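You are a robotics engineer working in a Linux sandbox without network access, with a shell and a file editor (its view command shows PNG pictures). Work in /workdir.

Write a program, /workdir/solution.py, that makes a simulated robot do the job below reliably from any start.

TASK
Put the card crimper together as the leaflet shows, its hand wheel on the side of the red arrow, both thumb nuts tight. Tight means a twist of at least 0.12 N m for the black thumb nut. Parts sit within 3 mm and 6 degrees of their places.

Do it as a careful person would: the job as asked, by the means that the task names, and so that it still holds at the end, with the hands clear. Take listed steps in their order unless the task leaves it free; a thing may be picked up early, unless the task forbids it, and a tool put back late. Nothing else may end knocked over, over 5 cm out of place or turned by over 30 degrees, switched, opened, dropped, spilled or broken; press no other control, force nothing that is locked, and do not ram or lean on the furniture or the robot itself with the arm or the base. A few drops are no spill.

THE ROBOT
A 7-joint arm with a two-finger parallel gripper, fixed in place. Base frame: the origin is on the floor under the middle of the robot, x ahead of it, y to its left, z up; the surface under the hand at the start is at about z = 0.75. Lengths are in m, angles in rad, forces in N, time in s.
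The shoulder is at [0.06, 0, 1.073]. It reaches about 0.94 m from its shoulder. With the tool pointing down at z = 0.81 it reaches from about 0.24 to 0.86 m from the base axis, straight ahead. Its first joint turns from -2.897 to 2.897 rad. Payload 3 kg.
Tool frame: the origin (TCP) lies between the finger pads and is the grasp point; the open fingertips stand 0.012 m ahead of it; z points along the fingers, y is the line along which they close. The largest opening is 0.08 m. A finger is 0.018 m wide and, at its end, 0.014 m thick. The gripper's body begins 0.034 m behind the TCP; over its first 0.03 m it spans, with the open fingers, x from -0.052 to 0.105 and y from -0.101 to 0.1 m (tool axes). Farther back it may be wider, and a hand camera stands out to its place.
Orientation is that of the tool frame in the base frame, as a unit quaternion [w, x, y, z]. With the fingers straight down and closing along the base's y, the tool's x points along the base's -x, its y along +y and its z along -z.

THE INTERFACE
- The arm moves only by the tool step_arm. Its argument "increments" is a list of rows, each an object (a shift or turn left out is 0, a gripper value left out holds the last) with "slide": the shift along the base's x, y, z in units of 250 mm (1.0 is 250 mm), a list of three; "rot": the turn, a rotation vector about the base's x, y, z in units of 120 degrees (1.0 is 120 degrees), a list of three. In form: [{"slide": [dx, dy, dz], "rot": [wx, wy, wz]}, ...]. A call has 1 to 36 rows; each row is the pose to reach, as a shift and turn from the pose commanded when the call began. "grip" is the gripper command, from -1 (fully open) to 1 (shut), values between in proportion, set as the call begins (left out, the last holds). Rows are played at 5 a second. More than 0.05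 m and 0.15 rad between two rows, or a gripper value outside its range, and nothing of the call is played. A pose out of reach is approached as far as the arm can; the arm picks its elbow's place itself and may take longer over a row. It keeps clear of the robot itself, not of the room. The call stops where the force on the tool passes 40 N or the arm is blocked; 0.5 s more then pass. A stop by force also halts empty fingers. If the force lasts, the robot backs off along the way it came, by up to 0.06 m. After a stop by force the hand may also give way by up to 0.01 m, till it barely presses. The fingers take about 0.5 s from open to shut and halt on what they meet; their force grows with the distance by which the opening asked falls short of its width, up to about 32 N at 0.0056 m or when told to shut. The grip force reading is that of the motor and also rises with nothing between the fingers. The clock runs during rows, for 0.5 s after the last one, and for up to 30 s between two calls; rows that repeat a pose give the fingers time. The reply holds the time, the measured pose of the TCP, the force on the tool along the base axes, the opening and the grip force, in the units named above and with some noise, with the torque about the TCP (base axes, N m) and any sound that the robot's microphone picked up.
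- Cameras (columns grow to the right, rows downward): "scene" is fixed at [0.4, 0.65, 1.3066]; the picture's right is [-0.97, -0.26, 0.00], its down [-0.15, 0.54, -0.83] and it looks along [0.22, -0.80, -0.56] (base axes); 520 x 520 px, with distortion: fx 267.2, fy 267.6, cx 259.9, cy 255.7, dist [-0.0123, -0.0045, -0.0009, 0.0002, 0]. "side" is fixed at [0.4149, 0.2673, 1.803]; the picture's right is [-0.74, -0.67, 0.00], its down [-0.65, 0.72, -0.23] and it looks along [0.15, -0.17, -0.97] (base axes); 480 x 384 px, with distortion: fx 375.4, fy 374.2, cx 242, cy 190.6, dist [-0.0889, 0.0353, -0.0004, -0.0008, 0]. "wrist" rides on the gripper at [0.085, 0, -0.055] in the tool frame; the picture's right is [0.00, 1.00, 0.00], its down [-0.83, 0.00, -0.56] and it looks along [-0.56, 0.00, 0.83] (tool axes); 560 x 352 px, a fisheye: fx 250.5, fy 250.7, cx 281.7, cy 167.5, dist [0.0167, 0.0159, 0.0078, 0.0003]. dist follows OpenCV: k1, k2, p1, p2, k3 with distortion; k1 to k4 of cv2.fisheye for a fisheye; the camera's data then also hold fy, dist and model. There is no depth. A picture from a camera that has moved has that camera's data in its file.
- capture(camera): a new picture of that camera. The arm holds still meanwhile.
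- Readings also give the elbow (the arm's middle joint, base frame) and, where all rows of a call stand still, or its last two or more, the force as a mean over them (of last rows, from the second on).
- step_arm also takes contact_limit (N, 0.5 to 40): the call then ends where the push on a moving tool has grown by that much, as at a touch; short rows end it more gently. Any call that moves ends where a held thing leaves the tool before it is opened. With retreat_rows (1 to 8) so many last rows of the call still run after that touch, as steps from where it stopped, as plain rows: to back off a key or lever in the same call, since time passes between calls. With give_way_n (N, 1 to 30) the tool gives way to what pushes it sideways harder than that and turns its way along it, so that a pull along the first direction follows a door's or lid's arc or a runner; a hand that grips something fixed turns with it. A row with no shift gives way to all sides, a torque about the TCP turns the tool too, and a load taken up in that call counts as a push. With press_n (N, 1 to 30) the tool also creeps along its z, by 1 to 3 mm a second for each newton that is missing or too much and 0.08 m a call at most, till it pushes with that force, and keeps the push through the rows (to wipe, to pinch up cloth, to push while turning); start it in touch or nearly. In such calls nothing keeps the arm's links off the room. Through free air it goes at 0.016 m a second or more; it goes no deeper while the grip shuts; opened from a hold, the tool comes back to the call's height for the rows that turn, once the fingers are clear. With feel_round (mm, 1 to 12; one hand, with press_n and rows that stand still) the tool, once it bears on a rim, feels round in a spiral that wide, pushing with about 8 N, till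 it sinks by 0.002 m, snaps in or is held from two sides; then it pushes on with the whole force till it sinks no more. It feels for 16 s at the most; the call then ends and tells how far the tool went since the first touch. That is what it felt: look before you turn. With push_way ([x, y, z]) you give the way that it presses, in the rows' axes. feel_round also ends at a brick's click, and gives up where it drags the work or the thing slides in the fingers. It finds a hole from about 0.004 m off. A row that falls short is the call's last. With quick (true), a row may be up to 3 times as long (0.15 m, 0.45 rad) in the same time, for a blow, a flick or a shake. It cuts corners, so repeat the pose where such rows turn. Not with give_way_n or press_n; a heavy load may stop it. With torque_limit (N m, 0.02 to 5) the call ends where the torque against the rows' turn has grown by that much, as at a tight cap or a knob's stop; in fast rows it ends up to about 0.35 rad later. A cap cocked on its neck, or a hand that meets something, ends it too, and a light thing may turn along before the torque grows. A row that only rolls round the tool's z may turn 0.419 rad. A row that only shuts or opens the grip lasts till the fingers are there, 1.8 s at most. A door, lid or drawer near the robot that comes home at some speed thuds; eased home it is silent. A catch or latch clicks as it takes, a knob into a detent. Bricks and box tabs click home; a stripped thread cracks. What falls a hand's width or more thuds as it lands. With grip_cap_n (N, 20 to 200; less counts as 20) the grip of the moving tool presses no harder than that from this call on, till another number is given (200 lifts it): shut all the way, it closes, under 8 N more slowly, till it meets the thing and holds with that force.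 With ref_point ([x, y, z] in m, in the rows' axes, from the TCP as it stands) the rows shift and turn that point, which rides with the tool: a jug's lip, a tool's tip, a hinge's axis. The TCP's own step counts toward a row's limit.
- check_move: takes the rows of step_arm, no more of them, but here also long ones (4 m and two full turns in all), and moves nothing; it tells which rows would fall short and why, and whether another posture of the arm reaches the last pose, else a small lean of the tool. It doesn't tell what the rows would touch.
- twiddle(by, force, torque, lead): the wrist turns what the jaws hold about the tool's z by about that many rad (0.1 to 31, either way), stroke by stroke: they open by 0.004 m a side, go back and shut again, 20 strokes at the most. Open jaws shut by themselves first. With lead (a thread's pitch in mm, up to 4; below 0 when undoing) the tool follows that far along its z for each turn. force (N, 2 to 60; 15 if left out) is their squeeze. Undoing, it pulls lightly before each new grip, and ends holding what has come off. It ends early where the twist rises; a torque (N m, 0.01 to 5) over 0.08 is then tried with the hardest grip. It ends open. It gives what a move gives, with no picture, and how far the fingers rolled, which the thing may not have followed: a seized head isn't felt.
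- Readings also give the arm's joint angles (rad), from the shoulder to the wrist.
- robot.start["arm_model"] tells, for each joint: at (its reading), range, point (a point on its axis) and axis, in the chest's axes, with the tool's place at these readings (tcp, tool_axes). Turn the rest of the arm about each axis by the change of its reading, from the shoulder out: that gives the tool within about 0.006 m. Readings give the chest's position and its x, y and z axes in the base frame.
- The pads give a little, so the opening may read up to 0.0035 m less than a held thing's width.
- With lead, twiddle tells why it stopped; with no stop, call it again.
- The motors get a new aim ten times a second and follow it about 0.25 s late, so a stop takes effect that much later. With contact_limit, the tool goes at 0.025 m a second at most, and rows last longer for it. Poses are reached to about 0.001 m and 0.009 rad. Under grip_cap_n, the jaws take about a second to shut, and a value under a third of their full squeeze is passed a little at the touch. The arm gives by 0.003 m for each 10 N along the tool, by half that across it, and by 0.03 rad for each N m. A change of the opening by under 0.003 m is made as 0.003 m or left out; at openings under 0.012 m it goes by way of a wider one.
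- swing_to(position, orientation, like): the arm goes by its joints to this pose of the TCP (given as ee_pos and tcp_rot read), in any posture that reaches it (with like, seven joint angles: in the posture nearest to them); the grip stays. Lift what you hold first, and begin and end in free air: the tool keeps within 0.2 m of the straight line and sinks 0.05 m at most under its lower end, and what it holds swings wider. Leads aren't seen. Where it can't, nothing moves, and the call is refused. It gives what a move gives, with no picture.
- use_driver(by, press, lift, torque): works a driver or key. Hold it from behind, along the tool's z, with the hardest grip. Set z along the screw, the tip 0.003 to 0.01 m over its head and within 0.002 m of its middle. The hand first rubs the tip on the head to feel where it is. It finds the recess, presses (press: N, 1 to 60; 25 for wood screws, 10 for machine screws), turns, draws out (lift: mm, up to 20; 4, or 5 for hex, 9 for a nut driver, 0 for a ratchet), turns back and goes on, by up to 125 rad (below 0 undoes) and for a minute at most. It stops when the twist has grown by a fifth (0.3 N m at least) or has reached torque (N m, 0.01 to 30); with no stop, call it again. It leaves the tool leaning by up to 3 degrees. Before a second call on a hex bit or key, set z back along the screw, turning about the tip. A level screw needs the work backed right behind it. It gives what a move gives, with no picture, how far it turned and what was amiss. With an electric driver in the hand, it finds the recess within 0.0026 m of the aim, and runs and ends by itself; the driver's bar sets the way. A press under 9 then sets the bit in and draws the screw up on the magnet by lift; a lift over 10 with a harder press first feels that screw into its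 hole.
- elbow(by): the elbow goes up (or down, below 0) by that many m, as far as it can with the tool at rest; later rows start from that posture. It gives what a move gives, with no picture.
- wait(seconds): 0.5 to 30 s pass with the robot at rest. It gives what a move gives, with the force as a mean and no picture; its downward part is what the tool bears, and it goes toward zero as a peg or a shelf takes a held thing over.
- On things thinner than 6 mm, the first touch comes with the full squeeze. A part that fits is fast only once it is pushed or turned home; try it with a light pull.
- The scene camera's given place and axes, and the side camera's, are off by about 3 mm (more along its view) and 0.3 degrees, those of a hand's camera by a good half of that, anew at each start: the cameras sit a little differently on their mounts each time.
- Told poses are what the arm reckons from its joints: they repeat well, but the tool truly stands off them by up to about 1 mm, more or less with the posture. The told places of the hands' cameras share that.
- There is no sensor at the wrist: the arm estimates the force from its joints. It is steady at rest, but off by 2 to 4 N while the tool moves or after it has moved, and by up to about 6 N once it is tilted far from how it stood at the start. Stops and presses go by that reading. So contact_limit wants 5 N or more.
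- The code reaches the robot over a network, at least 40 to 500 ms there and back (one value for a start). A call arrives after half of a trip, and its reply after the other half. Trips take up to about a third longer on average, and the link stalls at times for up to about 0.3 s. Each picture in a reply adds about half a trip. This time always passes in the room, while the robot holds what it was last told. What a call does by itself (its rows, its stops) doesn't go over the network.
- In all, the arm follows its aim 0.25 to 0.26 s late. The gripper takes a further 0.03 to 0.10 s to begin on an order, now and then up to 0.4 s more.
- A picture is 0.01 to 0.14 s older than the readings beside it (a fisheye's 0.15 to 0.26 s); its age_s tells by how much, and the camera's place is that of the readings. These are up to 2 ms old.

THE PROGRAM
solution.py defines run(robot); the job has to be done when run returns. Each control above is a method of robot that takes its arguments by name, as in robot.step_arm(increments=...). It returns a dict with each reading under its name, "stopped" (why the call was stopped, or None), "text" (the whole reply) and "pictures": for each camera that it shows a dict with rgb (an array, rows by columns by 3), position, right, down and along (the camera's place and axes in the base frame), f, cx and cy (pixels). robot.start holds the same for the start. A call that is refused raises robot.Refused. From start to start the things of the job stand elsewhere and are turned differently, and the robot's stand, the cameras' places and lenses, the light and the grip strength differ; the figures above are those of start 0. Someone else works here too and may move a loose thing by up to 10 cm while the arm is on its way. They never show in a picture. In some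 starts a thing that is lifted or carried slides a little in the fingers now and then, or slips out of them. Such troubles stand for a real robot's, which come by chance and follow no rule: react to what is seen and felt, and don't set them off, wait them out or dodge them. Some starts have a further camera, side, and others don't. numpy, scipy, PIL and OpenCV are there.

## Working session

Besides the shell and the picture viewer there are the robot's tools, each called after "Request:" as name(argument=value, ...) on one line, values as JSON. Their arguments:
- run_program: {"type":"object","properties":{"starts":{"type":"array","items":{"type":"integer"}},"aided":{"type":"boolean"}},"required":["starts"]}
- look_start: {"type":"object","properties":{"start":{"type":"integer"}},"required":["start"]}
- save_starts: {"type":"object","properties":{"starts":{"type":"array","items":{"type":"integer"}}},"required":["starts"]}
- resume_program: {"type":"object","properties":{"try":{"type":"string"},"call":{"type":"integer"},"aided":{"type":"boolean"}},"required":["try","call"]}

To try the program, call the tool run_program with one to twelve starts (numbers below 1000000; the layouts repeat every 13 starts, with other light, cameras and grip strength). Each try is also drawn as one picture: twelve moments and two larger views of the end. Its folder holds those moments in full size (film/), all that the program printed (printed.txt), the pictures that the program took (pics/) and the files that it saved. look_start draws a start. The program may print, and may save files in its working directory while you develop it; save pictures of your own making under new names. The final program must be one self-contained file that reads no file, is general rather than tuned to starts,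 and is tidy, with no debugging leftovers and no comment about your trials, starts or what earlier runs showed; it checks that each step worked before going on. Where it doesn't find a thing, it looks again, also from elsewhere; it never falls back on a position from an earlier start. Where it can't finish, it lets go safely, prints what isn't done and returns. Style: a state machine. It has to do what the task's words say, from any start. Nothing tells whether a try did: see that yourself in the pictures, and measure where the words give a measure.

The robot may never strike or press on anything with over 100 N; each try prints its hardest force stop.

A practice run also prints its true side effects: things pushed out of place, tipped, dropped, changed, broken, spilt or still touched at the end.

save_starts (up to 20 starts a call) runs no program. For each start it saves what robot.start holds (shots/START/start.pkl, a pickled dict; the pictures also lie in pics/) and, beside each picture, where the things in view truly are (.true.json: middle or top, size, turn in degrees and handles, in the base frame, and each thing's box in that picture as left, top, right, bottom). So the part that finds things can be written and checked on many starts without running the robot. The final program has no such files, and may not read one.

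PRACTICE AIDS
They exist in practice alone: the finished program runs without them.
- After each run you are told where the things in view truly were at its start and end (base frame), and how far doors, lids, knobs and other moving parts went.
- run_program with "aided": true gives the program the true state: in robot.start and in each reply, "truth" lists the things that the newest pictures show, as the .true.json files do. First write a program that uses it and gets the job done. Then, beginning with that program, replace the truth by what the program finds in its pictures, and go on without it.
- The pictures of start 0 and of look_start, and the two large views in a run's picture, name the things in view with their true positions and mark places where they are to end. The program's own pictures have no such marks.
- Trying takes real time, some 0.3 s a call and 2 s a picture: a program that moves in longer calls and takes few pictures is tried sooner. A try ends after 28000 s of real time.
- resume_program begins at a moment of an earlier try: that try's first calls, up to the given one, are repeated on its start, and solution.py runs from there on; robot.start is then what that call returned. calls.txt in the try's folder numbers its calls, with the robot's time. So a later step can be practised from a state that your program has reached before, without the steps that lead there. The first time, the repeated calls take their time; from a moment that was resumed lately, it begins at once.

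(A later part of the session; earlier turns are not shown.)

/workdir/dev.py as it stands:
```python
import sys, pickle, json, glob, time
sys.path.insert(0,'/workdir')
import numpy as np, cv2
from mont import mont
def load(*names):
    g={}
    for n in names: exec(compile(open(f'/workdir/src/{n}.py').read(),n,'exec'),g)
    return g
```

```bash
cd /workdir && cat src/m0_geom.py src/m1_parts.py src/m2c_world.py
```

```text
import copy
import functools
import heapq
import itertools

import cv2
import numpy as np
from scipy.spatial.transform import Rotation

# ----------------------------------------------------------------------------
# Poses and shapes
# ----------------------------------------------------------------------------

X, Y, Z = np.eye(3)
MM = 0.001
DEG = np.pi / 180
GRAZING = 0.25


def turn(vector):
    """The rotation matrix of a rotation vector."""
    return cv2.Rodrigues(np.asarray(vector, float))[0]


def turn_vector(matrix):
    return Rotation.from_matrix(matrix).as_rotvec()


def unit(v):
    return v / (np.linalg.norm(v, axis=-1, keepdims=True) + 1e-12)


def heading(v):
    return np.arctan2(v[1], v[0])


def spreads(*values):
    """Three lengths in mm and three angles in degrees, in m and rad."""
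    return np.array(values) * np.repeat([MM, DEG], 3)


def angle_between(a, b):
    return np.arccos(np.clip(unit(a) @ unit(b), -1, 1))


def shortest_turn(a, b):
    """The smallest rotation that takes direction a to direction b."""
    return turn(unit(np.cross(a, b)) * angle_between(a, b))


class Pose:
    """A place p and an orientation R. Pose @ Pose chains, Pose @ points maps."""

    def __init__(self, p=(0, 0, 0), R=np.eye(3)):
        self.p, self.R = np.array(p, float), np.array(R, float)

    def __matmul__(self, other):
        if isinstance(other, Pose):
            return Pose(self.R @ other.p + self.p, self.R @ other.R)
        return np.asarray(other) @ self.R.T + self.p

    @property
    def inv(self):
        return Pose(-self.p @ self.R, self.R.T)

    def shifted(self, shift):
        return Pose(self.p + shift, self.R)

    def twisted(self, twist):
        """Shifted by twist[:3] and turned about its own origin by twist[3:]."""
        return Pose(self.p + twist[:3], turn(twist[3:]) @ self.R)

    def twist_to(self, other):
        return np.r_[other.p - self.p, turn_vector(other.R @ self.R.T)]


class Solid:
    """A convex prism along one of the axes: a box, or a rod if it has a radius."""

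    def __init__(self, lo, hi, stuff=None, bevel=0.0, rod_axis=None):
        self.mid, self.half = (hi + lo) / 2 * MM, np.abs(hi - lo) / 2 * MM
        self.stuff, self.bevel, self.rod_axis = stuff, bevel * MM, rod_axis
        if rod_axis is not None:
            self.axis, self.u, self.v = np.roll(np.eye(3), -rod_axis, axis=0)
            self.radius, self.reach = self.half @ self.u, self.half @ self.axis

    def distance(self, points):
        """Signed distance of points from the surface."""
        d = points - self.mid
        if self.rod_axis is None:
            q = np.abs(d) - self.half
        else:
            q = np.stack([np.abs(d @ self.axis) - self.reach,
                          np.hypot(d @ self.u, d @ self.v) - self.radius], -1)
        return np.linalg.norm(np.maximum(q, 0), axis=-1) + np.minimum(q.max(-1), 0)

    def entry(self, eye, rays, grow=0.0):
        """How far along each unit ray from eye the solid begins (inf if it is missed)."""
        o = eye - self.mid
        rays = np.where(np.abs(rays) < 1e-9, 1e-9, rays)
        a, b = (-self.half - grow - o) / rays, (self.half + grow - o) / rays
        near, far = np.minimum(a, b).max(-1), np.maximum(a, b).min(-1)
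        if self.rod_axis is not None:
            ou, ov, du, dv = o @ self.u, o @ self.v, rays @ self.u, rays @ self.v
            qa, qb = du * du + dv * dv, ou * du + ov * dv
            disc = qb * qb - qa * (ou * ou + ov * ov - (self.radius + grow) ** 2)
            root = np.sqrt(np.maximum(disc, 0))
            near = np.maximum(near, (-qb - root) / qa)
            far = np.where(disc > 0, np.minimum(far, (-qb + root) / qa), -1)
        return np.where((near < far) & (far > 0), near, np.inf)

    def ring(self, count):
        a = np.arange(count)[:, None] * 2 * np.pi / count
        return np.cos(a) * self.u + np.sin(a) * self.v

    def edges(self, spacing):
        """Rows of point, tangent and the two face normals along the sharp edges."""
        rows = []
        if self.rod_axis is not None:
            for out in self.ring(max(12, int(round(2 * np.pi * self.radius / spacing)))):
                for side in (-1, 1):
                    point = self.mid + out * self.radius + side * self.reach * self.axis
                    rows.append((point, np.cross(self.axis, out), out, side * self.axis))
            return rows
        for k in range(3):
            along, u, v = np.roll(np.eye(3), -k, axis=0)
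            for s in spread(self.half[k], spacing):
                for a, b in itertools.product((-1, 1), repeat=2):
                    rows.append((self.mid + s * along + (a * u + b * v) * self.half,
                                 along, a * u, b * v))
        return rows

    def flanks(self, eye, spacing):
        """Points and tangents on the two lines that bound a rod as seen from eye."""
        o = eye - self.mid
        o = o - (o @ self.axis) * self.axis
        c = self.radius / (np.linalg.norm(o) + 1e-9)
        if c >= 1:
            return np.zeros((0, 3)), np.zeros((0, 3))
        across = np.sqrt(1 - c * c) * np.cross(self.axis, unit(o))
        line = self.mid + spread(self.reach, spacing)[:, None] * self.axis
        points = np.vstack([line + self.radius * (c * unit(o) + s * across) for s in (-1, 1)])
        return points, np.tile(self.axis, (len(points), 1))

    def skin(self, spacing):
        """Points all over the surface."""
        counts = np.maximum(2, np.ceil(2 * self.half / spacing).astype(int) + 1)
        grid = np.stack(np.meshgrid(*[np.linspace(-1, 1, n) for n in counts]), -1).reshape(-1, 3)
        grid = grid[np.abs(grid).max(1) > 0.999]
        if self.rod_axis is not None:
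            a, b = grid @ self.u, grid @ self.v
            scale = np.maximum(np.abs(a), np.abs(b)) / (np.hypot(a, b) + 1e-9)
            grid = grid * np.where(self.axis > 0, 1, scale[:, None])
        return self.mid + grid * self.half


def spread(half, spacing):
    """Evenly spread places between -half and half that keep off the ends."""
    count = max(1, int(round(2 * half / spacing)))
    return ((np.arange(count) + 0.5) / count * 2 - 1) * half


def box(xs, ys, zs, stuff=None, bevel=0.0):
    """A box from its spans in mm."""
    return Solid(*np.array([xs, ys, zs], float).T, stuff, bevel)


def rod(axis, span, radius, stuff=None, bevel=0.0, at=(0, 0, 0)):
    """A cylinder along an axis (0 to 2), in mm."""
    lo, hi = np.array(at, float) - radius, np.array(at, float) + radius
    lo[axis], hi[axis] = span
    return Solid(lo, hi, stuff, bevel, axis)


class Shape:
    """A rigid thing made of solids, with its bores given as rods."""

    def __init__(self, solids, spacing=3 * MM, bores=()):
        self.solids, self.spacing = solids, spacing
        self.skin = np.vstack([s.skin(2 * spacing) for s in solids])
        self.radius = np.linalg.norm(self.skin, axis=1).max()
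        rows = [s.edges(spacing) for s in solids]
        bevels = np.concatenate([[s.bevel] * len(r) for s, r in zip(solids, rows)])
        rows = np.vstack(rows)
        point, n1, n2 = rows[:, 0], 0.3 * MM * rows[:, 2], 0.3 * MM * rows[:, 3]
        a, b, c = (self.distance(point + d) < 0 for d in (n1 - n2, n2 - n1, n1 + n2))
        ridge, groove = ~a & ~b & ~c, (a != b) & c
        self.edges, self.bevels = rows[ridge | groove], (bevels * ridge)[ridge | groove]
        self.rims = np.array([row for s in bores for row in s.edges(spacing / 2)]).reshape(-1, 4, 3)

    def distance(self, points):
        return np.min([s.distance(points) for s in self.solids], axis=0)

    def cast(self, eye, rays, grow=0.0):
        """The distance along each ray to the shape, and the index of the solid met (or -1)."""
        entries = np.array([s.entry(eye, rays, grow) for s in self.solids])
        depth = entries.min(0)
        return depth, np.where(np.isfinite(depth), entries.argmin(0), -1)

    def outline(self, eye):
        """The lines that show from eye: points, tangents, how far the bevels
        move them, and which of them are the rims of bores. A face that is
        seen at a grazing angle mirrors what is behind it, so its far edge is left out."""
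        facing = np.sum(unit(eye - self.edges[:, :1]) * self.edges[:, 2:], 2).max(1) > GRAZING
        points, tangents, n1, n2 = self.edges[facing].transpose(1, 0, 2)
        sight = eye - points
        side = unit(np.cross(sight, tangents))
        side *= np.sign(np.sum(side * (n1 + n2), 1))[:, None]
        bounding = np.sum(sight * n1, 1) * np.sum(sight * n2, 1) < 0
        bulge = np.where(bounding[:, None], side, unit(n1 + n2))
        insets = (bulge - n1 - n2) * self.bevels[facing, None]
        flanks = [s.flanks(eye, self.spacing) for s in self.solids if s.rod_axis is not None]
        rims = self.rims[np.sum(unit(eye - self.rims[:, 0]) * self.rims[:, 3], 1) > 0.3]
        points = np.vstack([points] + [p for p, _ in flanks] + [rims[:, 0]])
        tangents = np.vstack([tangents] + [t for _, t in flanks] + [rims[:, 1]])
        insets = np.vstack([insets, np.zeros((len(points) - len(insets), 3))])
        is_rim = np.arange(len(points)) >= len(points) - len(rims)
        span = np.linalg.norm(points - eye, axis=1)
        shown = self.cast(eye, (points - eye) / span[:, None], -0.15 * MM)[0] > span
        return points[shown], tangents[shown], insets[shown], is_rim[shown]


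# ----------------------------------------------------------------------------
# The things of the job and the hand (spans in mm, each in its own axes)
# ----------------------------------------------------------------------------

TABLE_Z = 0.75
SIDES = (1, -1)
STUD_TOP = 140.6 * MM


def stud_place(side):
    return np.array([70, 19, 0]) * side * MM


def make_frame():
    """The origin is under the middle of the base; the red arrow is at the +x end."""
    solids = [box((-110, 110), (-55, 55), (0, 14.5), "green", 2.0)]
    for s in SIDES:
        xs = (62 * s, 78 * s)
        solids += [box(xs, (6.5 * k, 29 * k), (14.5, 102), "green", 0.3) for k in SIDES]
        solids += [box(xs, (-6.5, 6.5), (14.5, 37.6), "green"),
                   rod(2, (102, STUD_TOP / MM), 3, "steel", 1.2, stud_place(s) / MM)]
    return Shape(solids, 4 * MM)


def make_roller(with_wheel):
    solids = [rod(0, (-61, 61), 17.85, "steel"), rod(0, (-83.8, -61), 5.85, "steel", 0.8),
              rod(0, (61, 90 if with_wheel else 83.8), 5.85, "steel", 0.8)]
    return Shape(solids + [rod(0, (90, 104), 23.5, "red", 1.6)] * with_wheel)


FRAME = make_frame()
WHEEL_ROLLER, PLAIN_ROLLER = make_roller(True), make_roller(False)
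BLOCK = Shape([box((-8.5, 8.5), (-6, 6), (-15, 15), "brass", 0.5)]
              + [box((8.5 * s, 11.5 * s), (-9.3, 9.3), (-1.8, 15), "brass", 0.5) for s in SIDES],
              1.5 * MM)
BRIDGE = Shape([box((-88, 88), (-28, 28), (-5, 4.7), "green", 0.4)], 3 * MM,
               [rod(2, (-5, 4.7), 3.25, at=stud_place(s) / MM) for s in SIDES])
NUT = Shape([rod(2, (-3.5, 8.5), 13.55, "black"), rod(2, (-8.5, -3.5), 8, "black")], 1.5 * MM,
            [rod(2, (-8.5, 8.5), 2.8)])
BOARD = Shape([box((-107.5, 107.5), (-80, 80), (0, 8), "wood")], 6 * MM)
POSTS = Shape([box((x - 4, x + 4), (y + y0, y + y1), (8, top), "wood") for x in (-82, 62) for y in (-42, 42)
               for y0, y1, top in ((-14, -7, 38), (-7, 7, 29), (7, 14, 38))])
BATTENS = Shape([box((x - 5, x + 5), (10, 70), (8, 16), "wood") for x in (-45, 45)])
LEAFLET = Shape([box((-213, 213), (0, 308), (-100, 1))], 20 * MM)
LEAFLET_SLOPE = 60 * DEG

CAMERA_MOUNT = Pose((0.085, 0, -0.055),
                    np.array([[0, 1, 0], [-0.8266, 0, -0.5629], [-0.5629, 0, 0.8266]]).T)
HAND_BODY = [box((-23, 23), (-103, 103), (-50, -34)), box((-32, 32), (-104, 104), (-102, -46)),
             box((-52, -30), (-19, 19), (-82, -42)), box((30, 80), (-7, 7), (-95, -64)),
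             box((72, 103), (-16, 16), (-87, -46)), box((100, 114), (-16, 16), (-82, -56)),
             box((-45, 45), (-95, 45), (-145, -100)), rod(2, (-260, -145), 48)]
HAND_BODY_SKIN = np.vstack([s.skin(6 * MM) for s in HAND_BODY[:6]]
                           + [s.skin(14 * MM) for s in HAND_BODY[6:]])
FINGER = [((-9, 9), (0, 14), (-7, 12)), ((-10.5, 10.5), (8, 20), (-18, -6)),
          ((-10.5, 10.5), (11, 26), (-34, -13))]


def fingers(gap):
    return [box(xs, (np.array(ys) + gap / 2 / MM) * s, zs) for xs, ys, zs in FINGER for s in SIDES]


@functools.lru_cache(maxsize=None)
def finger_skin(gap):
    return np.vstack([s.skin(3 * MM) for s in fingers(gap)])


class Thing:
    """Something on the table: its kind, its shape and where it was last seen."""

    def __init__(self, kind, shape, pose):
        self.kind, self.shape, self.pose = kind, shape, pose


class Relief:
    """A height map of things over the table, to test what a move from above would touch."""

    def __init__(self, things, clutter, centre, half, cell):
        self.cell, self.corner = cell, np.array(centre[:2]) - half
        count = int(2 * half / cell)
        self.height = np.full((count, count), TABLE_Z, np.float32)
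        self.widened = {}
        for point in clutter[np.argsort(clutter[:, 2])]:
            i, j = ((point[:2] - self.corner) / cell).astype(int).tolist()
            cv2.circle(self.height, (j, i), int(18 * MM / cell), float(point[2]), -1)
        for thing in things:
            for solid in thing.shape.solids:
                cells = self.cells(thing.pose @ solid.skin(1.0 if solid.rod_axis is None else solid.radius / 2))
                (i0, j0), (i1, j1) = np.maximum(cells.min(0) - 1, 0), np.minimum(cells.max(0) + 2, count)
                ij = np.stack(np.mgrid[i0:i1, j0:j1], -1)
                eye = thing.pose.p + 50 * Z
                rays = unit(np.dstack([self.corner + (ij + 0.5) * cell,
                                       np.full(ij.shape[:2], thing.pose.p[2])]) - eye)
                depth = solid.entry(thing.pose.inv @ eye, rays @ thing.pose.R, cell / 2)
                patch = self.height[i0:i1, j0:j1]
                np.maximum(patch, eye[2] + depth * rays[..., 2] - cell / 2, out=patch)

    def cells(self, points):
        return np.clip((points[..., :2] - self.corner) / self.cell, 0, len(self.height) - 1).astype(int)

    def top(self, points, margin):
        """The greatest height within margin of each point."""
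        reach = int(round(margin / self.cell))
        if reach not in self.widened:
            disc = cv2.getStructuringElement(cv2.MORPH_ELLIPSE, (2 * reach + 1,) * 2)
            self.widened[reach] = cv2.dilate(self.height, disc)
        ij = self.cells(points)
        return self.widened[reach][ij[..., 0], ij[..., 1]]

    def headroom(self, points, margin):
        """How far the points can sink before one comes within margin of anything."""
        return np.min(points[..., 2] - self.top(points, margin)) - margin


# ----------------------------------------------------------------------------
# What is known of the table
# ----------------------------------------------------------------------------

HALF_TURN = Pose(R=turn(np.pi * Z))
FRAME_DRIFT = spreads(5, 5, 1, 0.15, 0.15, 2)


class Trouble(Exception):
    """A step did not go as planned."""


class World:
    """The frame with the parts in it, the loose parts, and what else stands about."""

    def __init__(self):
        self.frame, self.leaflet = None, None
        self.boards, self.fittings, self.mounted, self.loose = [], [], [], []
        self.clutter, self.mirages = np.zeros((0, 3)), []

    def things(self, without=None):
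        things = [self.frame, self.leaflet] + self.boards + self.fittings + self.mounted + self.loose
        return [thing for thing in things if thing is not None and thing is not without]

    def relief(self, centre=None, without=None):
        """A fine relief about a centre, or a coarse one of the whole table."""
        area = ((0.3, 0), 1.1, 4 * MM) if centre is None else (centre, 0.3, 1 * MM)
        return Relief(self.things(without), self.clutter, *area)

    def move_frame(self, pose):
        for thing in self.mounted:
            thing.pose = pose @ self.frame.pose.inv @ thing.pose
        self.frame.pose = pose

    def follow_frame(self, views, hiders=()):
        """Measures the frame anew; tells whether it is still about where it was."""
        others = [*self.mounted, *hiders]
        pose, merit = settle(FRAME_KIND, self.frame.pose, views, others, (5, 3, 2, 1.5), FRAME_DRIFT)
        stayed = merit > 0.3 and stands_out(FRAME, pose, views, others)
        print('   frame', round(merit, 2), stayed, self.frame.pose.twist_to(pose) * 1000)
        if stayed:
            self.move_frame(pose)
        return stayed

    def find_frame(self, views):
        """Finds the frame in the views, unless they show that it has stayed where it was."""
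        if self.frame and self.follow_frame(best_views(views, self.frame.pose.p, 0.12)):
            return
        found = self.gather(FRAME_KIND, views, 1, [self.leaflet] if self.leaflet else [])
        if not found:
            raise Trouble("the frame is not to be seen")
        self.frame = self.frame or found[0]
        same_way = found[0].pose.R[:, 0] @ self.frame.pose.R[:, 0] > 0
        self.move_frame(found[0].pose if same_way else found[0].pose @ HALF_TURN)

    def measure_frame(self, views, camera):
        """Fits the frame to close views and reads the red arrow. A bare frame corrects the camera's mount, too."""
        pose, _ = locate(FRAME_KIND, views, self.mounted, self.frame.pose.p, 0.012)
        pose = Pose(pose.p * [1, 1, 0] + TABLE_Z * Z, turn(heading(pose.R[:, 0]) * Z))
        arrow = lattice(3 * MM, 2, [0]) + np.array([97, -40, 14.5]) * MM
        self.move_frame(max((pose, pose @ HALF_TURN), key=lambda way: sum(
            sample(view.stuff["red"], view.pixel(way @ arrow)).mean() for view in views)))
        mount = camera.mount
        pose, found = fit(FRAME, self.frame.pose, views, self.mounted, spreads(20, 20, 0.02, 0.03, 0.03, 10),
                          (5, 3, 2, 1.5, 1.5), None if self.mounted else camera)
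        print('   found', found, merit(FRAME, pose, views, self.mounted, found), 'mount', CAMERA_MOUNT.twist_to(camera.mount) * 1000)
        if merit(FRAME, pose, views, self.mounted, found) < (0.45 if self.mounted else 0.55):
            camera.mount = mount
            raise Trouble("the frame is not where it was seen")
        self.move_frame(pose)

    def find_leaflet(self, pairs):
        pose = None if self.leaflet else leaning_sheet(np.vstack([relief_points(*pair) for pair in pairs]))
        if pose:
            self.leaflet = Thing(None, LEAFLET, sheet_by_border(pose, [pair[0] for pair in pairs]))

    def gather(self, kind, views, count, known):
        """Up to count things of a kind, from the likeliest spots in the views."""
        found, doubtful = [], []
        hub = self.frame and self.frame.pose.p
        for place in itertools.islice(spots(kind, views, known, kind.height, hub), count and count + 5):
            others = known + found
            if any(other.shape.distance(other.pose.inv @ place) < 0 for other in found):
                continue
            pose, merit = locate(kind, best_views(views, place, 0.8 * kind.shape.radius), others, place,
                                 0.012 + 0.25 * kind.width, kind is WHEEL_KIND)
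            thing = Thing(kind, kind.shape, pose)
            merit -= 0.15 * sum(k is kind and np.linalg.norm(p - pose.p) < 0.02 for k, p in self.mirages)
            print('   ', kind.name, round(merit, 2), pose.p * 1000)
            if merit > kind.sure:
                found.append(thing)
            elif merit > 0.3:
                doubtful.append((merit, thing))
            if len(found) == count:
                break
        for _, thing in sorted(doubtful, key=lambda d: -d[0]):
            if len(found) < count and vacant(kind.shape, thing.pose, np.zeros((1, 3)), found)[0]:
                found.append(thing)
        return found

    def take_stock(self, views, pairs):
        """Finds anew all that stands round the frame; pairs are views a few cm apart."""
        points = np.vstack([relief_points(*pair) for pair in pairs])
        self.boards, self.fittings, self.loose = [], [], []
        for kind in (BRIDGE_KIND, WHEEL_KIND, PLAIN_KIND, BLOCK_KIND, NUT_KIND):
            missing = kind.count - sum(thing.kind is kind for thing in self.mounted)
            self.loose += self.gather(kind, views, missing, self.things())
        self.boards = self.gather(BOARD_KIND, views, 2, self.things())
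        self.find_fittings(views)
        for thing in self.things():
            points = points[thing.shape.distance(thing.pose.inv @ points) > 0.035]
        company = np.sum(np.linalg.norm(points[:, None] - points[None], axis=2) < 0.02, 1)
        self.clutter = points[company > 4]

    def find_fittings(self, views):
        """Puts the cradle's posts and the bridge's battens on the boards that carry them."""
        for shape in (POSTS, BATTENS):
            ways = []
            for board, way in itertools.product(self.boards, (Pose(), HALF_TURN)):
                pose = board.pose @ way
                covered = any(np.linalg.norm(pose @ (0, 0.04, 0.021) - t.pose.p) < 0.015 for t in self.loose)
                edges = fit(shape, pose, best_views(views, pose.p, 0.08), self.loose, [1 * MM] * 6, (2, 1.5))[1]
                ways.append((edges + (covered and shape is BATTENS), pose))
            print('   fittings', np.round([w[0] for w in ways], 2))
            if ways:
                self.fittings.append(Thing(None, shape, max(ways, key=lambda way: way[0])[1]))
```

```bash
cd /workdir && cat src/m2_vision.py src/m2b_find.py src/dev_run.py
```

```text
# ----------------------------------------------------------------------------
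# Seeing: pictures, and fitting shapes to them
# ----------------------------------------------------------------------------

def ramp(x, lo, hi):
    return np.clip((x - lo) / (hi - lo), 0, 1)


def sample(image, pixels):
    """The image at any array of (column, row) places; zero outside it."""
    flat = np.asarray(pixels, np.float32).reshape(-1, 2)
    padded = np.vstack([flat, np.zeros((-len(flat) % 512 + 512, 2), np.float32)]).reshape(-1, 512, 2)
    values = cv2.remap(image, padded, None, cv2.INTER_LINEAR).reshape(-1, *image.shape[2:])
    return values[:len(flat)].reshape(np.shape(pixels)[:-1] + image.shape[2:])


class Camera:
    """The wrist camera: its fisheye lens, its mount on the tool and its colour cast."""

    def __init__(self, picture):
        self.focal = np.array([picture["f"], picture["fy"]])
        self.centre = np.array([picture["cx"], picture["cy"]])
        self.bend = np.r_[np.array(picture["dist"])[3::-1], 1]
        rows, columns = picture["rgb"].shape[:2]
        self.rays = self.ray(np.dstack(np.meshgrid(np.arange(columns), np.arange(rows))))
        self.mount, self.greys, self.masks = CAMERA_MOUNT, [], {}

    def pixel(self, points):
        r = np.hypot(points[..., 0], points[..., 1]) + 1e-12
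        angle = np.arctan2(r, points[..., 2])
        scale = angle * np.polyval(self.bend, angle * angle) / r
        return points[..., :2] * scale[..., None] * self.focal + self.centre

    def ray(self, pixels):
        m = (pixels - self.centre) / self.focal
        angle = bent = np.linalg.norm(m, axis=-1, keepdims=True)
        for _ in range(12):
            angle = bent / np.polyval(self.bend, angle * angle)
        return np.concatenate([unit(m) * np.sin(angle), np.cos(angle)], -1)

    def clear(self, gap=None):
        """1 where the picture shows the room; 0 in the dark corners, on the hand's body
        and, if their gap is given, on the fingers."""
        key = gap and round(gap, 3)
        if key not in self.masks:
            rays = self.rays @ CAMERA_MOUNT.R.T
            solids = HAND_BODY[:2] + ([] if key is None else fingers(key))
            free = np.all([np.isinf(s.entry(CAMERA_MOUNT.p, rays, 1.2 * MM)) for s in solids], 0)
            free &= self.rays[..., 2] > np.cos(61 * DEG)
            self.masks[key] = cv2.erode(free.astype(np.float32), np.ones((3, 3)), borderValue=0)
        return self.masks[key]


class View:
    """One picture, with the tool's pose and the stuff that each pixel seems to show."""

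    def __init__(self, camera, picture, tcp, gap):
        axes = np.array([picture["right"], picture["down"], picture["along"]]).T
        self.tool = Pose(tcp, Rotation.from_matrix(axes @ CAMERA_MOUNT.R.T).as_matrix())
        self.camera, self.clear = camera, camera.clear(gap)
        self.rgb = cv2.GaussianBlur(picture["rgb"].astype(np.float32), (0, 0), 0.7)
        shown = self.rgb[self.clear > 0][::7]
        grey = shown[(shown.min(1) > 0.75 * shown.max(1)) & (shown[:, 1] > 80)]
        if len(grey):
            camera.greys.append(np.median(grey, 0))

    @property
    def eye(self):
        return self.tool @ self.camera.mount

    def in_hand(self):
        """The same view in the tool's axes, with what lies in front of the fingers."""
        view = copy.copy(self)
        view.tool, view.clear = Pose(), self.camera.clear()
        vars(view).pop("stuff", None)
        return view

    def hide(self, shape, pose):
        """Leaves out the pixels that a held part covers."""
        rays = self.camera.rays[::2, ::2] @ (pose.R.T @ self.eye.R).T
        free = np.isinf(shape.cast(pose.inv @ self.eye.p, rays, 0.5 * MM)[0]).astype(np.float32)
        self.clear = self.clear * cv2.erode(cv2.resize(free, self.clear.shape[::-1]), np.ones((3, 3)))

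    def pixel(self, points):
        return self.camera.pixel(self.eye.inv @ points)

    def rays(self, pixels):
        return self.camera.ray(pixels) @ self.eye.R.T

    def tone(self):
        """The picture with its dark parts lifted and its colours stressed, to show edges."""
        lifted = 16 * np.sqrt(self.rgb + 4)
        return lifted + 1.5 * (lifted - lifted.mean(2, keepdims=True))

    def stuff(self):
        """For each stuff, how much each pixel looks like it (0 to 1)."""
        red, light, blue = np.log((self.rgb + 4) / (np.median(self.camera.greys, 0) + 4)).transpose(2, 0, 1)
        warm, yellow = red - light, light - blue
        plain = 1 - ramp(np.hypot(warm, 0.8 * yellow), 0.14, 0.26)
        shade = cv2.blur(np.clip(light, -0.45, 0.15), (61, 61)) - light
        slope = np.hypot(*np.gradient(cv2.GaussianBlur(light, (0, 0), 0.7)))
        busy = cv2.GaussianBlur(np.minimum(slope, 0.06) * plain, (0, 0), 1.5) - np.median(slope)
        maps = {"green": ramp(-warm, 0.06, 0.2) * ramp(yellow + 0.12 * warm, -0.01, 0.04),
                "red": ramp(warm - 0.6 * yellow, 0.25, 0.55),
                "brass": ramp(yellow, 0.48, 0.68) * ramp(warm, 0.03, 0.13),
                "wood": ramp(yellow, 0.14, 0.24) * ramp(warm, 0.07, 0.15) * ramp(-yellow, -0.68, -0.48),
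                "black": ramp(shade, 0.3, 0.55) * (1 - ramp(np.hypot(warm, yellow), 0.22, 0.34)),
                "steel": ramp(busy, 0.004, 0.025) * plain * ramp(light, -1.1, -0.8)}
        maps["paper"] = ramp(cv2.morphologyEx(light, cv2.MORPH_CLOSE, np.ones((5, 5))), -0.3, 0.6)
        maps["glare"] = ramp(self.rgb.max(2), 220, 245)
        return {name: (m * self.clear).astype(np.float32) for name, m in maps.items()}

    def shows(self, points, others):
        """Which points are in the picture and not behind the hand or the other things."""
        shown = sample(self.clear, self.pixel(points)) > 0.99
        sight = points - self.eye.p
        span, rays = np.linalg.norm(sight, axis=1), unit(sight)
        for other in others:
            eye, offset = other.pose.inv @ self.eye.p, other.pose.p - self.eye.p
            near = shown & (offset @ offset - (rays @ offset) ** 2 < other.shape.radius ** 2)
            if near.any():
                shown[near] = other.shape.cast(eye, rays[near] @ other.pose.R)[0] > span[near] - 1.5 * MM
        return shown

    def outline(self, shape, pose, others):
        """The shape's lines that show: points in its axes, their pixels, the normals
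        there, and the share of its near side that they make up."""
        eye = pose.inv @ self.eye.p
        points, tangents, insets, _ = shape.outline(eye)
        keep = np.abs(np.sum(unit(points - eye) * tangents, 1)) < 0.97
        facing = keep.sum()
        keep &= self.shows(pose @ points, others)
        points, tangents = (points + insets)[keep], tangents[keep]
        pixels = self.pixel(pose @ points)
        along = unit(self.pixel(pose @ (points + 0.1 * MM * tangents)) - pixels)
        return points, pixels, along[:, ::-1] * [1, -1], len(points) / max(facing, 1)

    def sides(self, shape, pose, pixels, gaps):
        """The shape's stuff (or "none") that should show on either side of each pixel."""
        names = np.array([s.stuff for s in shape.solids] + ["none"])
        return [names[shape.cast(pose.inv @ self.eye.p, self.rays(pixels + k * gaps) @ pose.R)[1]] for k in SIDES]

    def edges(self, pixels, normals, reach):
        """How far along each normal the likeliest edge lies, and how clear it is (0 to 1)."""
        steps = np.arange(-reach - 1.5, reach + 1.51, 0.5)
        line = pixels[:, None] + steps[:, None] * normals[:, None]
        along = (normals[:, ::-1] * [1, -1])[:, None]
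        profile = sum(sample(self.tone, line + k * along) for k in (-1, 0, 1)) / 3
        slope = np.linalg.norm(profile[:, 2:] - profile[:, :-2], axis=2)
        before, here, after = slope[:, :-2], slope[:, 1:-1], slope[:, 2:]
        steps, line = steps[2:-2], line[:, 2:-2]
        peaks = here * ((here >= before) & (here > after)) * (sample(self.clear, line) > 0.99)
        best = np.argmax(np.sqrt(peaks) * np.exp(-0.5 * (steps / reach) ** 2), 1)
        a, b, c, peak = (m[np.arange(len(best)), best] for m in (before, here, after, peaks))
        return steps[best] + 0.25 * np.clip((a - c) / (a - 2 * b + c - 1e-9), -2, 2), ramp(peak, 2, 9)

    def motion(self, points):
        """How each point's pixel moves as the point does: an array of 2 by 3 matrices."""
        base = self.pixel(points)
        return np.stack([self.pixel(points + 0.1 * MM * axis) - base for axis in (X, Y, Z)], -1) / (0.1 * MM)

    def agreement(self, shape, pose, shifts, blur, others):
        """How well the picture agrees with the shape at the pose moved by each shift,
        and the share of its outline that shows."""
        points, pixels, normals, share = self.outline(shape, pose, others)
        if len(points) < 12:
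            return np.zeros(len(shifts)), 0.0
        few = slice(None, None, 1 + len(points) // 200)
        points, pixels, normals = points[few], pixels[few], normals[few]
        motion = self.motion(pose @ points)
        gap = np.maximum(1.3, blur * np.linalg.norm(motion[:, 0], axis=1))[:, None] * normals
        moved = (shifts @ motion.reshape(-1, 3).T).reshape(len(shifts), -1, 2) + pixels
        sides = self.sides(shape, pose, pixels, gap)
        contrast = np.linalg.norm(sample(self.tone, moved + gap) - sample(self.tone, moved - gap), axis=2)
        evidence = np.zeros(moved.shape[:2], np.float32)
        for k, here, there in ((1, *sides), (-1, *sides[::-1])):
            for name in set(here) - {"none"}:
                own = np.flatnonzero(here == name)
                inside = sample(self.stuff[name], moved[:, own] + k * gap[own])
                outside = sample(self.stuff[name], moved[:, own] - (3 if name == "steel" else 1) * k * gap[own])
                edge = contrast[:, own] / (contrast[:, own] + 10)
                if name == "brass":
                    inside = np.maximum(inside, edge * sample(self.stuff["glare"], moved[:, own] + k * gap[own]))
                rim = there[own] != name
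                evidence[:, own] += np.where(rim, inside * (1 - outside + edge), inside * (0.25 + edge)) / 2
        return evidence.mean(1), share


def agreement(shape, pose, views, others, shifts=np.zeros((1, 3)), blur=0.0):
    """The mean agreement of the views (0 to about 1); what is hidden counts a little against it."""
    scores, shares = zip(*[view.agreement(shape, pose, shifts, blur, others) for view in views])
    return np.array(shares) @ np.array(scores) / (0.8 * sum(shares) + 0.2 * len(views))


def fit(shape, pose, views, others, doubt, reaches=(5, 3, 2, 1.5), camera=None, prior=None):
    """Moves the pose till the shape's lines lie on the edges in the views.

    doubt is how far the pose may be from the prior: six spreads, of shift and of turn.
    With a camera given, its mount is corrected as well.
    Returns the pose and the share of the lines that found an edge.
    """
    prior = prior or pose
    trust = 1 / np.array(doubt) ** 2
    found = 0.0
    for reach in reaches:
        sightings = []
        for view in views:
            points, pixels, normals, _ = view.outline(shape, pose, others)
            offsets, clarity = view.edges(pixels, normals, reach)
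            sightings.append((view, points, pixels + offsets[:, None] * normals, normals, clarity))
        clarity = np.concatenate([s[-1] for s in sightings])
        if len(clarity) < 12:
            return pose, 0.0
        for _ in range(3):
            slopes, misses = [], []
            for view, points, edges, normals, _ in sightings:
                points = pose @ points
                pull = np.einsum("ni,nij->nj", normals, view.motion(points))
                mount = -np.hstack([pull @ view.tool.R, np.cross(points - view.eye.p, pull) @ view.tool.R])
                slopes.append(np.hstack([pull, np.cross(points - pose.p, pull), mount * (camera is not None)]))
                misses.append(np.sum((edges - view.pixel(points)) * normals, 1))
            slopes, misses = np.vstack(slopes), np.concatenate(misses)
            weights = clarity / (1 + (misses / (0.1 + 0.25 * reach)) ** 2)
            A, b = slopes.T @ (slopes * weights[:, None]), slopes.T @ (misses * weights)
            A[:6, :6] += np.diag(trust)
            b[:6] += trust * pose.twist_to(prior)
            firmness = 1 / np.repeat([2 * MM, 0.5 * DEG], 3) ** 2
            A[6:, 6:] += np.diag(firmness)
            if camera:
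                b[6:] += firmness * camera.mount.twist_to(CAMERA_MOUNT)
            step = np.linalg.solve(A, b)
            pose = pose.twisted(step[:6])
            if camera:
                camera.mount = camera.mount.twisted(step[6:])
        found = np.mean(clarity * (np.abs(misses) < 0.9))
    return pose, found


# ----------------------------------------------------------------------------
# Finding things
# ----------------------------------------------------------------------------

class Kind:
    """What to look for. Each rest is a way to lie: a turn, the height of the origin
    over what bears it, and after how many degrees of yaw it looks the same again."""

    def __init__(self, name, count, shape, stuff, rests, floors, width, doubt, sure=0.6):
        self.name, self.count, self.shape, self.stuff = name, count, shape, stuff
        self.floors, self.width = np.array(floors) * MM, width * MM
        self.sure, self.doubt = sure, doubt
        self.small = shape.radius < 0.05
        stride = 20 if self.small else 10
        self.rests = [Pose(Z * (TABLE_Z + height * MM), turn(yaw * DEG * Z) @ turn(np.array(tilt) * DEG))
                      for tilt, height, period in rests for yaw in range(0, period, stride)]
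        self.height = np.mean([rest.p[2] for rest in self.rests]) + self.floors.mean()


LEVEL = (0, 0, 0)
ON_TABLE = spreads(20, 20, 0.3, 0.1, 0.1, 10)
FLAT = spreads(10, 10, 10, 0.03, 0.03, 10)
LOOSE = spreads(10, 10, 10, 10, 10, 10)
FRAME_KIND = Kind("frame", 1, FRAME, "green", [(LEVEL, 0, 180)], [0], 110, ON_TABLE)
BOARD_KIND = Kind("board", 2, BOARD, "wood", [(LEVEL, 0, 180)], [0], 150, ON_TABLE, 0.42)
WHEEL_KIND = Kind("hand wheel roller", 1, WHEEL_ROLLER, "red", [(LEVEL, 18, 360)], [2, 10, 18], 30, LOOSE)
PLAIN_KIND = Kind("plain roller", 1, PLAIN_ROLLER, "steel", [(LEVEL, 18, 180)], [0, 8, 17], 50, LOOSE)
BRIDGE_KIND = Kind("bridge", 1, BRIDGE, "green", [(LEVEL, 5, 180)], [0, 8, 16], 56, LOOSE, 0.66)
BLOCK_KIND = Kind("brass block", 2, BLOCK, "brass",
                  [(LEVEL, 15, 180), ((180, 0, 0), 15, 180), ((90, 0, 0), 9.4, 360), ((0, 90, 0), 11.6, 360)],
                  [0, 4, 8, 14], 20, LOOSE, 0.45)
NUT_KIND = Kind("thumb nut", 2, NUT, "black",
                [(LEVEL, 8.5, 1), ((180, 0, 0), 8.5, 1), ((42, 0, 0), 11.6, 360), ((90, 0, 0), 13.4, 360)],
                [0, 4, 8, 14], 22, LOOSE)


def spots(kind, views, others, height, hub):
    """Yields the places at a height where the views agree on most of the kind's stuff;
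    those near the hub come first."""
    cell = 5 * MM
    xy = np.stack(np.mgrid[-0.4:1.15:cell, -1.05:1.05:cell], -1)
    places = np.dstack([xy, np.full(xy.shape[:2], height)])
    total, weight = np.zeros((2,) + xy.shape[:2], np.float32)
    for view in views:
        span = np.linalg.norm(places - view.eye.p, axis=2)
        near = span < 0.75
        closeness = view.shows(places[near], others) / span[near] ** 2
        total[near] += closeness * sample(view.stuff[kind.stuff], view.pixel(places[near]))
        weight[near] += closeness
    centre, around = (cv2.GaussianBlur(total / (weight + 1), (0, 0), k * kind.width / cell) for k in (0.3, 0.9))
    share = (centre - 1.25 * around) * (np.linalg.norm(xy, axis=2) > 0.28)
    if hub is not None:
        share *= 1 - ramp(np.linalg.norm(places - hub, axis=2), 0.45, 0.85)
    while share.max() > 0.06:
        place = places[np.unravel_index(share.argmax(), share.shape)]
        share[np.linalg.norm(places - place, axis=2) < 0.8 * kind.width] = 0
        yield place


def best_views(views, place, radius):
    """Up to four views that show all within the radius of the place, and show it large."""
    around = place + lattice(radius / 2, 2, [0])
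    worth = np.array([sample(v.clear, v.pixel(around)).mean() ** 2 / np.linalg.norm(place - v.eye.p) for v in views])
    return [views[k] for k in np.argsort(-worth)[:4] if worth[k] >= 0.2 * worth.max()]


def lattice(step, count, heights):
    return np.array(list(itertools.product(*[np.arange(-count, count + 1) * step] * 2, heights)))


def best_try(shape, poses, shifts, blur, views, others):
    """For each pose, its best agreement over the shifts and the pose so shifted; the best first."""
    tries = []
    for pose in poses:
        scores = agreement(shape, pose, views, others, shifts, blur) * vacant(shape, pose, shifts, others)
        tries.append((scores.max(), pose.shifted(shifts[scores.argmax()])))
    return sorted(tries, key=lambda t: -t[0])


def vacant(shape, pose, shifts, others):
    """Whether the shape's core keeps out of the other things, for each shift."""
    core = pose @ (shape.solids[0].mid + np.outer((-0.8, 0, 0.8), shape.solids[0].half * X))
    free = np.ones(len(shifts), bool)
    for other in others:
        near = np.linalg.norm(other.pose.p - pose.p) < other.shape.radius + shape.radius + 0.05
        if near and (other.shape is not BOARD or shape is BOARD):
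            free &= other.shape.distance(other.pose.inv @ (core + shifts[:, None])).min(1) > 1 * MM
    return free


def merit(shape, pose, views, others, found):
    """From 0 to 1: how sure it is that the shape stands at the pose."""
    return np.sqrt(found * agreement(shape, pose, views, others)[0])


def rate(shape, pose, views, others):
    """The merit of a pose as it is."""
    return merit(shape, pose, views, others, fit(shape, pose, views, others, [1e-6] * 6, (1.5,))[1])


def stands_out(shape, pose, views, others):
    """Whether the views agree better with the shape at the pose than at any place round it."""
    shifts = lattice(4 * MM, 10, [0]) @ pose.R.T
    scores = agreement(shape, pose, views, others, shifts, 2 * MM)
    return scores[len(shifts) // 2] > 1.1 * scores[np.linalg.norm(shifts, axis=1) > 6 * MM].max()


def settle(kind, pose, views, others, reaches=(5, 4, 3, 2, 1.5), doubt=None):
    """The pose fitted to the views, and its merit."""
    pose, found = fit(kind.shape, pose, views, others, kind.doubt if doubt is None else doubt, reaches)
    possible = vacant(kind.shape, pose, np.zeros((1, 3)), others)[0] and (pose @ kind.shape.solids[0].mid)[2] > TABLE_Z
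    return pose, merit(kind.shape, pose, views, others, found) * possible


def locate(kind, views, others, place, span, by_wheel=False):
    """The pose near the place that agrees best with the views, and its merit."""
    shape, step = kind.shape, span / 4
    poses = [rest.shifted(place * [1, 1, 0] - by_wheel * rest.R @ shape.solids[-1].mid) for rest in kind.rests]
    tries = best_try(shape, poses, lattice(step, 4, kind.floors), step / 2, views[:3], others)
    if kind.small:
        return max((settle(kind, pose, views, others) for _, pose in tries[:8]), key=lambda r: r[1])
    results = []
    nods = np.array((-1, 0, 1) if len(kind.floors) > 1 else (0,))
    for _, pose in tries[:3]:
        for fine in (1 / 2, 1 / 4):
            lengthwise = np.outer(np.arange(-12, 13) * fine * 7 * MM, pose.R[:, 0])
            pose = best_try(shape, [pose], lengthwise, fine * step, views, others)[0][1]
            turns = [pose.twisted(np.r_[0, 0, 0, (a * Z + b * pose.R[:, 1]) * fine * 7 * DEG])
                     for a in (-1, 0, 1) for b in nods]
            shifts = lattice(fine * step, 2, nods * fine * 8 * MM)
            pose = best_try(shape, turns, shifts, fine * step / 2, views, others)[0][1]
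        results.append(settle(kind, pose, views, others, (3, 2, 1.5)))
    return max(results, key=lambda r: r[1])


def measure(kind, guess, views, others):
    """The pose of a part from close views, and its merit. One that seems to lie
    almost flat is taken to lie flat, unless the views speak against that."""
    pose, score = max(locate(kind, views, others, guess.p, 0.012 + 0.1 * kind.shape.radius),
                      settle(kind, guess, views, others), key=lambda result: result[1])
    up = max((pose.R @ rest.R[2] for rest in kind.rests), key=lambda way: way[2])
    if angle_between(up, Z) < 5 * DEG:
        flat = settle(kind, Pose(pose.p, shortest_turn(up, Z) @ pose.R), views, others, (3, 2, 1.5), FLAT)
        if flat[1] > score - 0.03:
            return flat
    return pose, score


def relief_points(first, second):
    """Points above the table, from the parallax between two views a few cm apart."""
    a, b = (np.clip(view.rgb.mean(2), 0, 255).astype(np.uint8) for view in (first, second))
    mask = cv2.erode(first.clear.astype(np.uint8), np.ones((15, 15)), borderValue=0)
    corners = cv2.goodFeaturesToTrack(a, 900, 0.004, 4, mask=mask)
    if corners is None:
        return np.zeros((0, 3))
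    u = first.rays(corners[:, 0])
    guess = second.pixel(first.eye.p + u * np.clip((TABLE_Z + 0.04 - first.eye.p[2]) / u[:, 2:], 0.2, 0.6))
    guess = guess.astype(np.float32).reshape(corners.shape)
    tracked, ok, error = cv2.calcOpticalFlowPyrLK(a, b, corners, guess, winSize=(11, 11), maxLevel=2,
                                                  flags=cv2.OPTFLOW_USE_INITIAL_FLOW)
    v = second.rays(tracked[:, 0])
    across = np.cross(u, v)
    depth = np.sum(np.cross(second.eye.p - first.eye.p, v) * across, 1) / (np.sum(across ** 2, 1) + 1e-12)
    points = first.eye.p + u * depth[:, None]
    good = (ok[:, 0] > 0) & (error[:, 0] < 10) & (depth > 0.1) & (depth < 0.8)
    good &= np.linalg.norm(second.pixel(points) - tracked[:, 0], axis=1) < 0.6
    good &= sample(cv2.erode(second.clear, np.ones((11, 11))), tracked[:, 0]) > 0.99
    return points[good & (points[:, 2] > TABLE_Z + 0.015) & (points[:, 2] < TABLE_Z + 0.3)]


def leaning_sheet(points):
    """The pose of the leaning sheet that most of the points lie on, from the middle of its foot."""
    best = np.zeros((0, 3))
    for yaw in np.arange(0, 360, 0.5) * DEG:
        R = turn(yaw * Z) @ turn(LEAFLET_SLOPE * X)
        depths = points @ R[:, 2]
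        order = np.argsort(depths)
        counts = np.searchsorted(depths[order], depths[order] + 10 * MM) - np.arange(len(points))
        if counts.max(initial=0) > len(best):
            best, axes = points[order[counts.argmax():][:counts.max()]], R
    if len(best) < 40:
        return None
    sheet = best[np.linalg.norm(best - np.median(best, 0), axis=1) < 0.33]
    foot = sheet.mean(0) + axes[:, 1] * (TABLE_Z - sheet[:, 2].mean()) / axes[2, 1]
    ends = np.percentile((sheet - foot) @ axes[:, 0], (1, 99))
    return Pose(foot + axes[:, 0] * ends.mean(), axes)


def sheet_by_border(pose, views):
    """The sheet's pose near the given one at which it is brightest against what lies round it."""
    corners = np.array([(-210, 303, 0), (-210, 2, 0), (210, 2, 0), (210, 303, 0)]) * MM
    border = np.vstack([np.linspace(a, b, 25) for a, b in zip(corners, corners[1:])])
    outward = np.repeat([-X, -Y, X], 25, axis=0)
    for step in (4 * MM, 1 * MM):
        poses = [pose.twisted(np.r_[shift, k * step * 5 * Z]) for shift in lattice(step, 8, [0]) for k in range(-4, 5)]
        rims = [np.array([p @ (border + side * (step + 2 * MM) * outward) for p in poses]) for side in (-1, 1)]
        contrast = 0
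        for view in views:
            inner, outer = (sample(view.stuff["paper"], view.pixel(rim)) for rim in rims)
            contrast += np.sum(np.clip(inner - outer, -0.3, 0.3) * (sample(view.clear, view.pixel(rims[1])) > 0.99), 1)
        pose = poses[np.argmax(contrast)]
    return pose


import sys as _sys, io as _io, builtins as _b, pickle as _pickle, time as _time, traceback as _tb
np.set_printoptions(precision=2,suppress=True,linewidth=200,legacy='1.25')
LOG=dict(calls=[],marks=[],fits=[])
TRACE=[]
def print(*a,**k):
    s=_io.StringIO(); _b.print(*a,file=s); s=s.getvalue(); TRACE.append(s)
    if not s.startswith('   ') and '[call' not in s: _b.print('(%d)'%COUNT[0],s[:150].rstrip())
class LogRobot:
    def __init__(s, robot):
        s.r=robot; s.Refused=robot.Refused; s.start=robot.start; s.n=0
        LOG['start']=s.pack(robot.start)
    def pack(s,r):
        r=dict(r)
        if r.get('pictures'):
            p=dict(r['pictures']['wrist']); p['png']=cv2.imencode('.png',p.pop('rgb'))[1]; r['pictures']={'wrist':p}
        return r
    def __getattr__(s,name):
        f=getattr(s.r,name)
        def g(**kw):
            s.n+=1; COUNT[0]=s.n
            try: r=f(**kw)
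            except s.Refused as e:
                LOG['calls'].append((name,kw,str(e))); raise
            LOG['calls'].append((name,kw,s.pack(r)))
            if 't' in r: COUNT[1]=r['t']
            snd=[l for l in r['text'].splitlines() if 'sound' in l.lower() or 'heard' in l.lower()]
            if snd or (r['stopped'] and 'contact_limit' not in kw and name!='twiddle') or 'press_n' in kw: print('   [%d %s]'%(s.n,name),r['stopped'],snd,{k:v for k,v in r.items() if k not in('pictures','truth','text','stopped','elbow','chest position','chest axes','tcp_rot','ee_pos','t','joint angles','gripper_force')})
            return r
        return g
COUNT=[0,0]; T0=_time.process_time()
def STATE(job,state):
    print('%s [call %d, t %.0f, cpu %.0f]'%(state.__name__.upper(),COUNT[0],COUNT[1],_time.process_time()-T0),job.arm.joints.round(2) if state.__name__ in('pick','align','insert') else '')
_fit=fit
SHAPES={id(v):k for k,v in list(globals().items()) if isinstance(v,Shape)}
def fit(shape,pose,views,*a,**k):
    p,f=_fit(shape,pose,views,*a,**k)
    LOG['fits'].append((COUNT[0],SHAPES.get(id(shape)),p.p,p.R,f,[(v.n,v.eye.p,v.eye.R) for v in views]))
    return p,f
_look=Job.look
def _l(self):
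    v=_look(self); v.n=COUNT[0]; return v
Job.look=_l
_run=run
def run(robot):
    try: _run(LogRobot(robot))
    except Exception: _tb.print_exc(file=_sys.stdout)
    finally:
        _pickle.dump(LOG,open('log.pkl','wb'))
        open('trace.txt','w').write(''.join(TRACE))
```

```bash
cd /workdir && cat rp.py t32.py t25.py; ls runs | tail -30
```

```text
from dev import *
import builtins
G=load('m0_geom','m1_parts','m2_vision','m2b_find','m2c_world','m3_arm','m4_plan','m5_job'); globals().update(G)
np.set_printoptions(precision=3,suppress=True,linewidth=200,legacy='1.25')
from dv import draw
from lg import unpack
class Stop(Exception): pass
class Replay:
    class Refused(Exception): pass
    def __init__(s,name,upto):
        s.d=pickle.load(open(f'/workdir/runs/{name}/log.pkl','rb')); s.start=unpack(s.d['start']); s.n=0; s.upto=upto
    def __getattr__(s,name):
        def g(**kw):
            if s.n>=s.upto: raise Stop()
            C=s.d['calls']
            if name=='capture':
                while C[s.n][0]!='capture':
                    s.n+=1
                    if not isinstance(C[s.n-1][2],str): s.job.arm.reading=C[s.n-1][2]
            elif C[s.n][0]=='capture': return s.job.arm.reading
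            s.n+=1; r=C[s.n-1][2]
            if isinstance(r,str): raise s.Refused(r)
            return unpack(r)
        return g
def replay(name,upto,quiet=False):
    r=Replay(name,upto); J=Job(r); r.job=J; J.V={}
    G['STATE']=lambda j,s: None if quiet else builtins.print(s.__name__.upper(),r.n)
    G['print']=(lambda *a,**k:None) if quiet else builtins.print
    def look():
        rep=r.capture(camera='wrist'); p=rep['pictures']['wrist']
        v=View(J.camera,p,J.arm.pose.p,J.arm.gap); v.raw=p['rgb']; v.n=r.n; v.truth=rep.get('truth'); J.V[r.n]=v; return v
    J.look=look
    try: J.run()
    except Stop: pass
    G['print']=builtins.print
    return J
def reliefpic(rel,tools=(),scale=1):
    im=cv2.applyColorMap(np.clip((rel.height-0.75)*255/0.12,0,255).astype(np.uint8),cv2.COLORMAP_TURBO)
    for pts in tools:
        for i,j in rel.cells(pts): im[i,j]=255
    return cv2.resize(im[::-1,::-1].copy(),None,fx=scale,fy=scale,interpolation=cv2.INTER_NEAREST)
from rp import *
import time
J=replay('019_start102',40,True)
w=J.world; P=J.planner
part=[t for t in w.loose if t.kind is BRIDGE_KIND][0]
part.pose=Pose((0.707,-0.174,0.771),turn(-92*DEG*Z))
w.loose=[t for t in w.loose if t.kind is not BLOCK_KIND]
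t0=time.time()
for c,g,o in itertools.islice(P.picks(part,J.steps[4].grasps),8):
    print(round(c,2),round(g.cost,2),g.pose.p*1000,g.pose.R[:,2],o,round(time.time()-t0,1))
print(P.assembly(part,J.steps[4])[0])
from rp import *
import sys
J=replay(sys.argv[1],int(sys.argv[2]),False)
018_start11
018_start12
018_start2
018_start7
018_start8
018_start9
019_start100
019_start101
019_start102
019_start103
019_start104
019_start105
019_start106
019_start107
019_start108
019_start109
019_start110
019_start111
020_start112
020_start113
020_start114
020_start115
020_start116
020_start117
020_start118
020_start120
020_start121
020_start122
020_start123
020_start128
```

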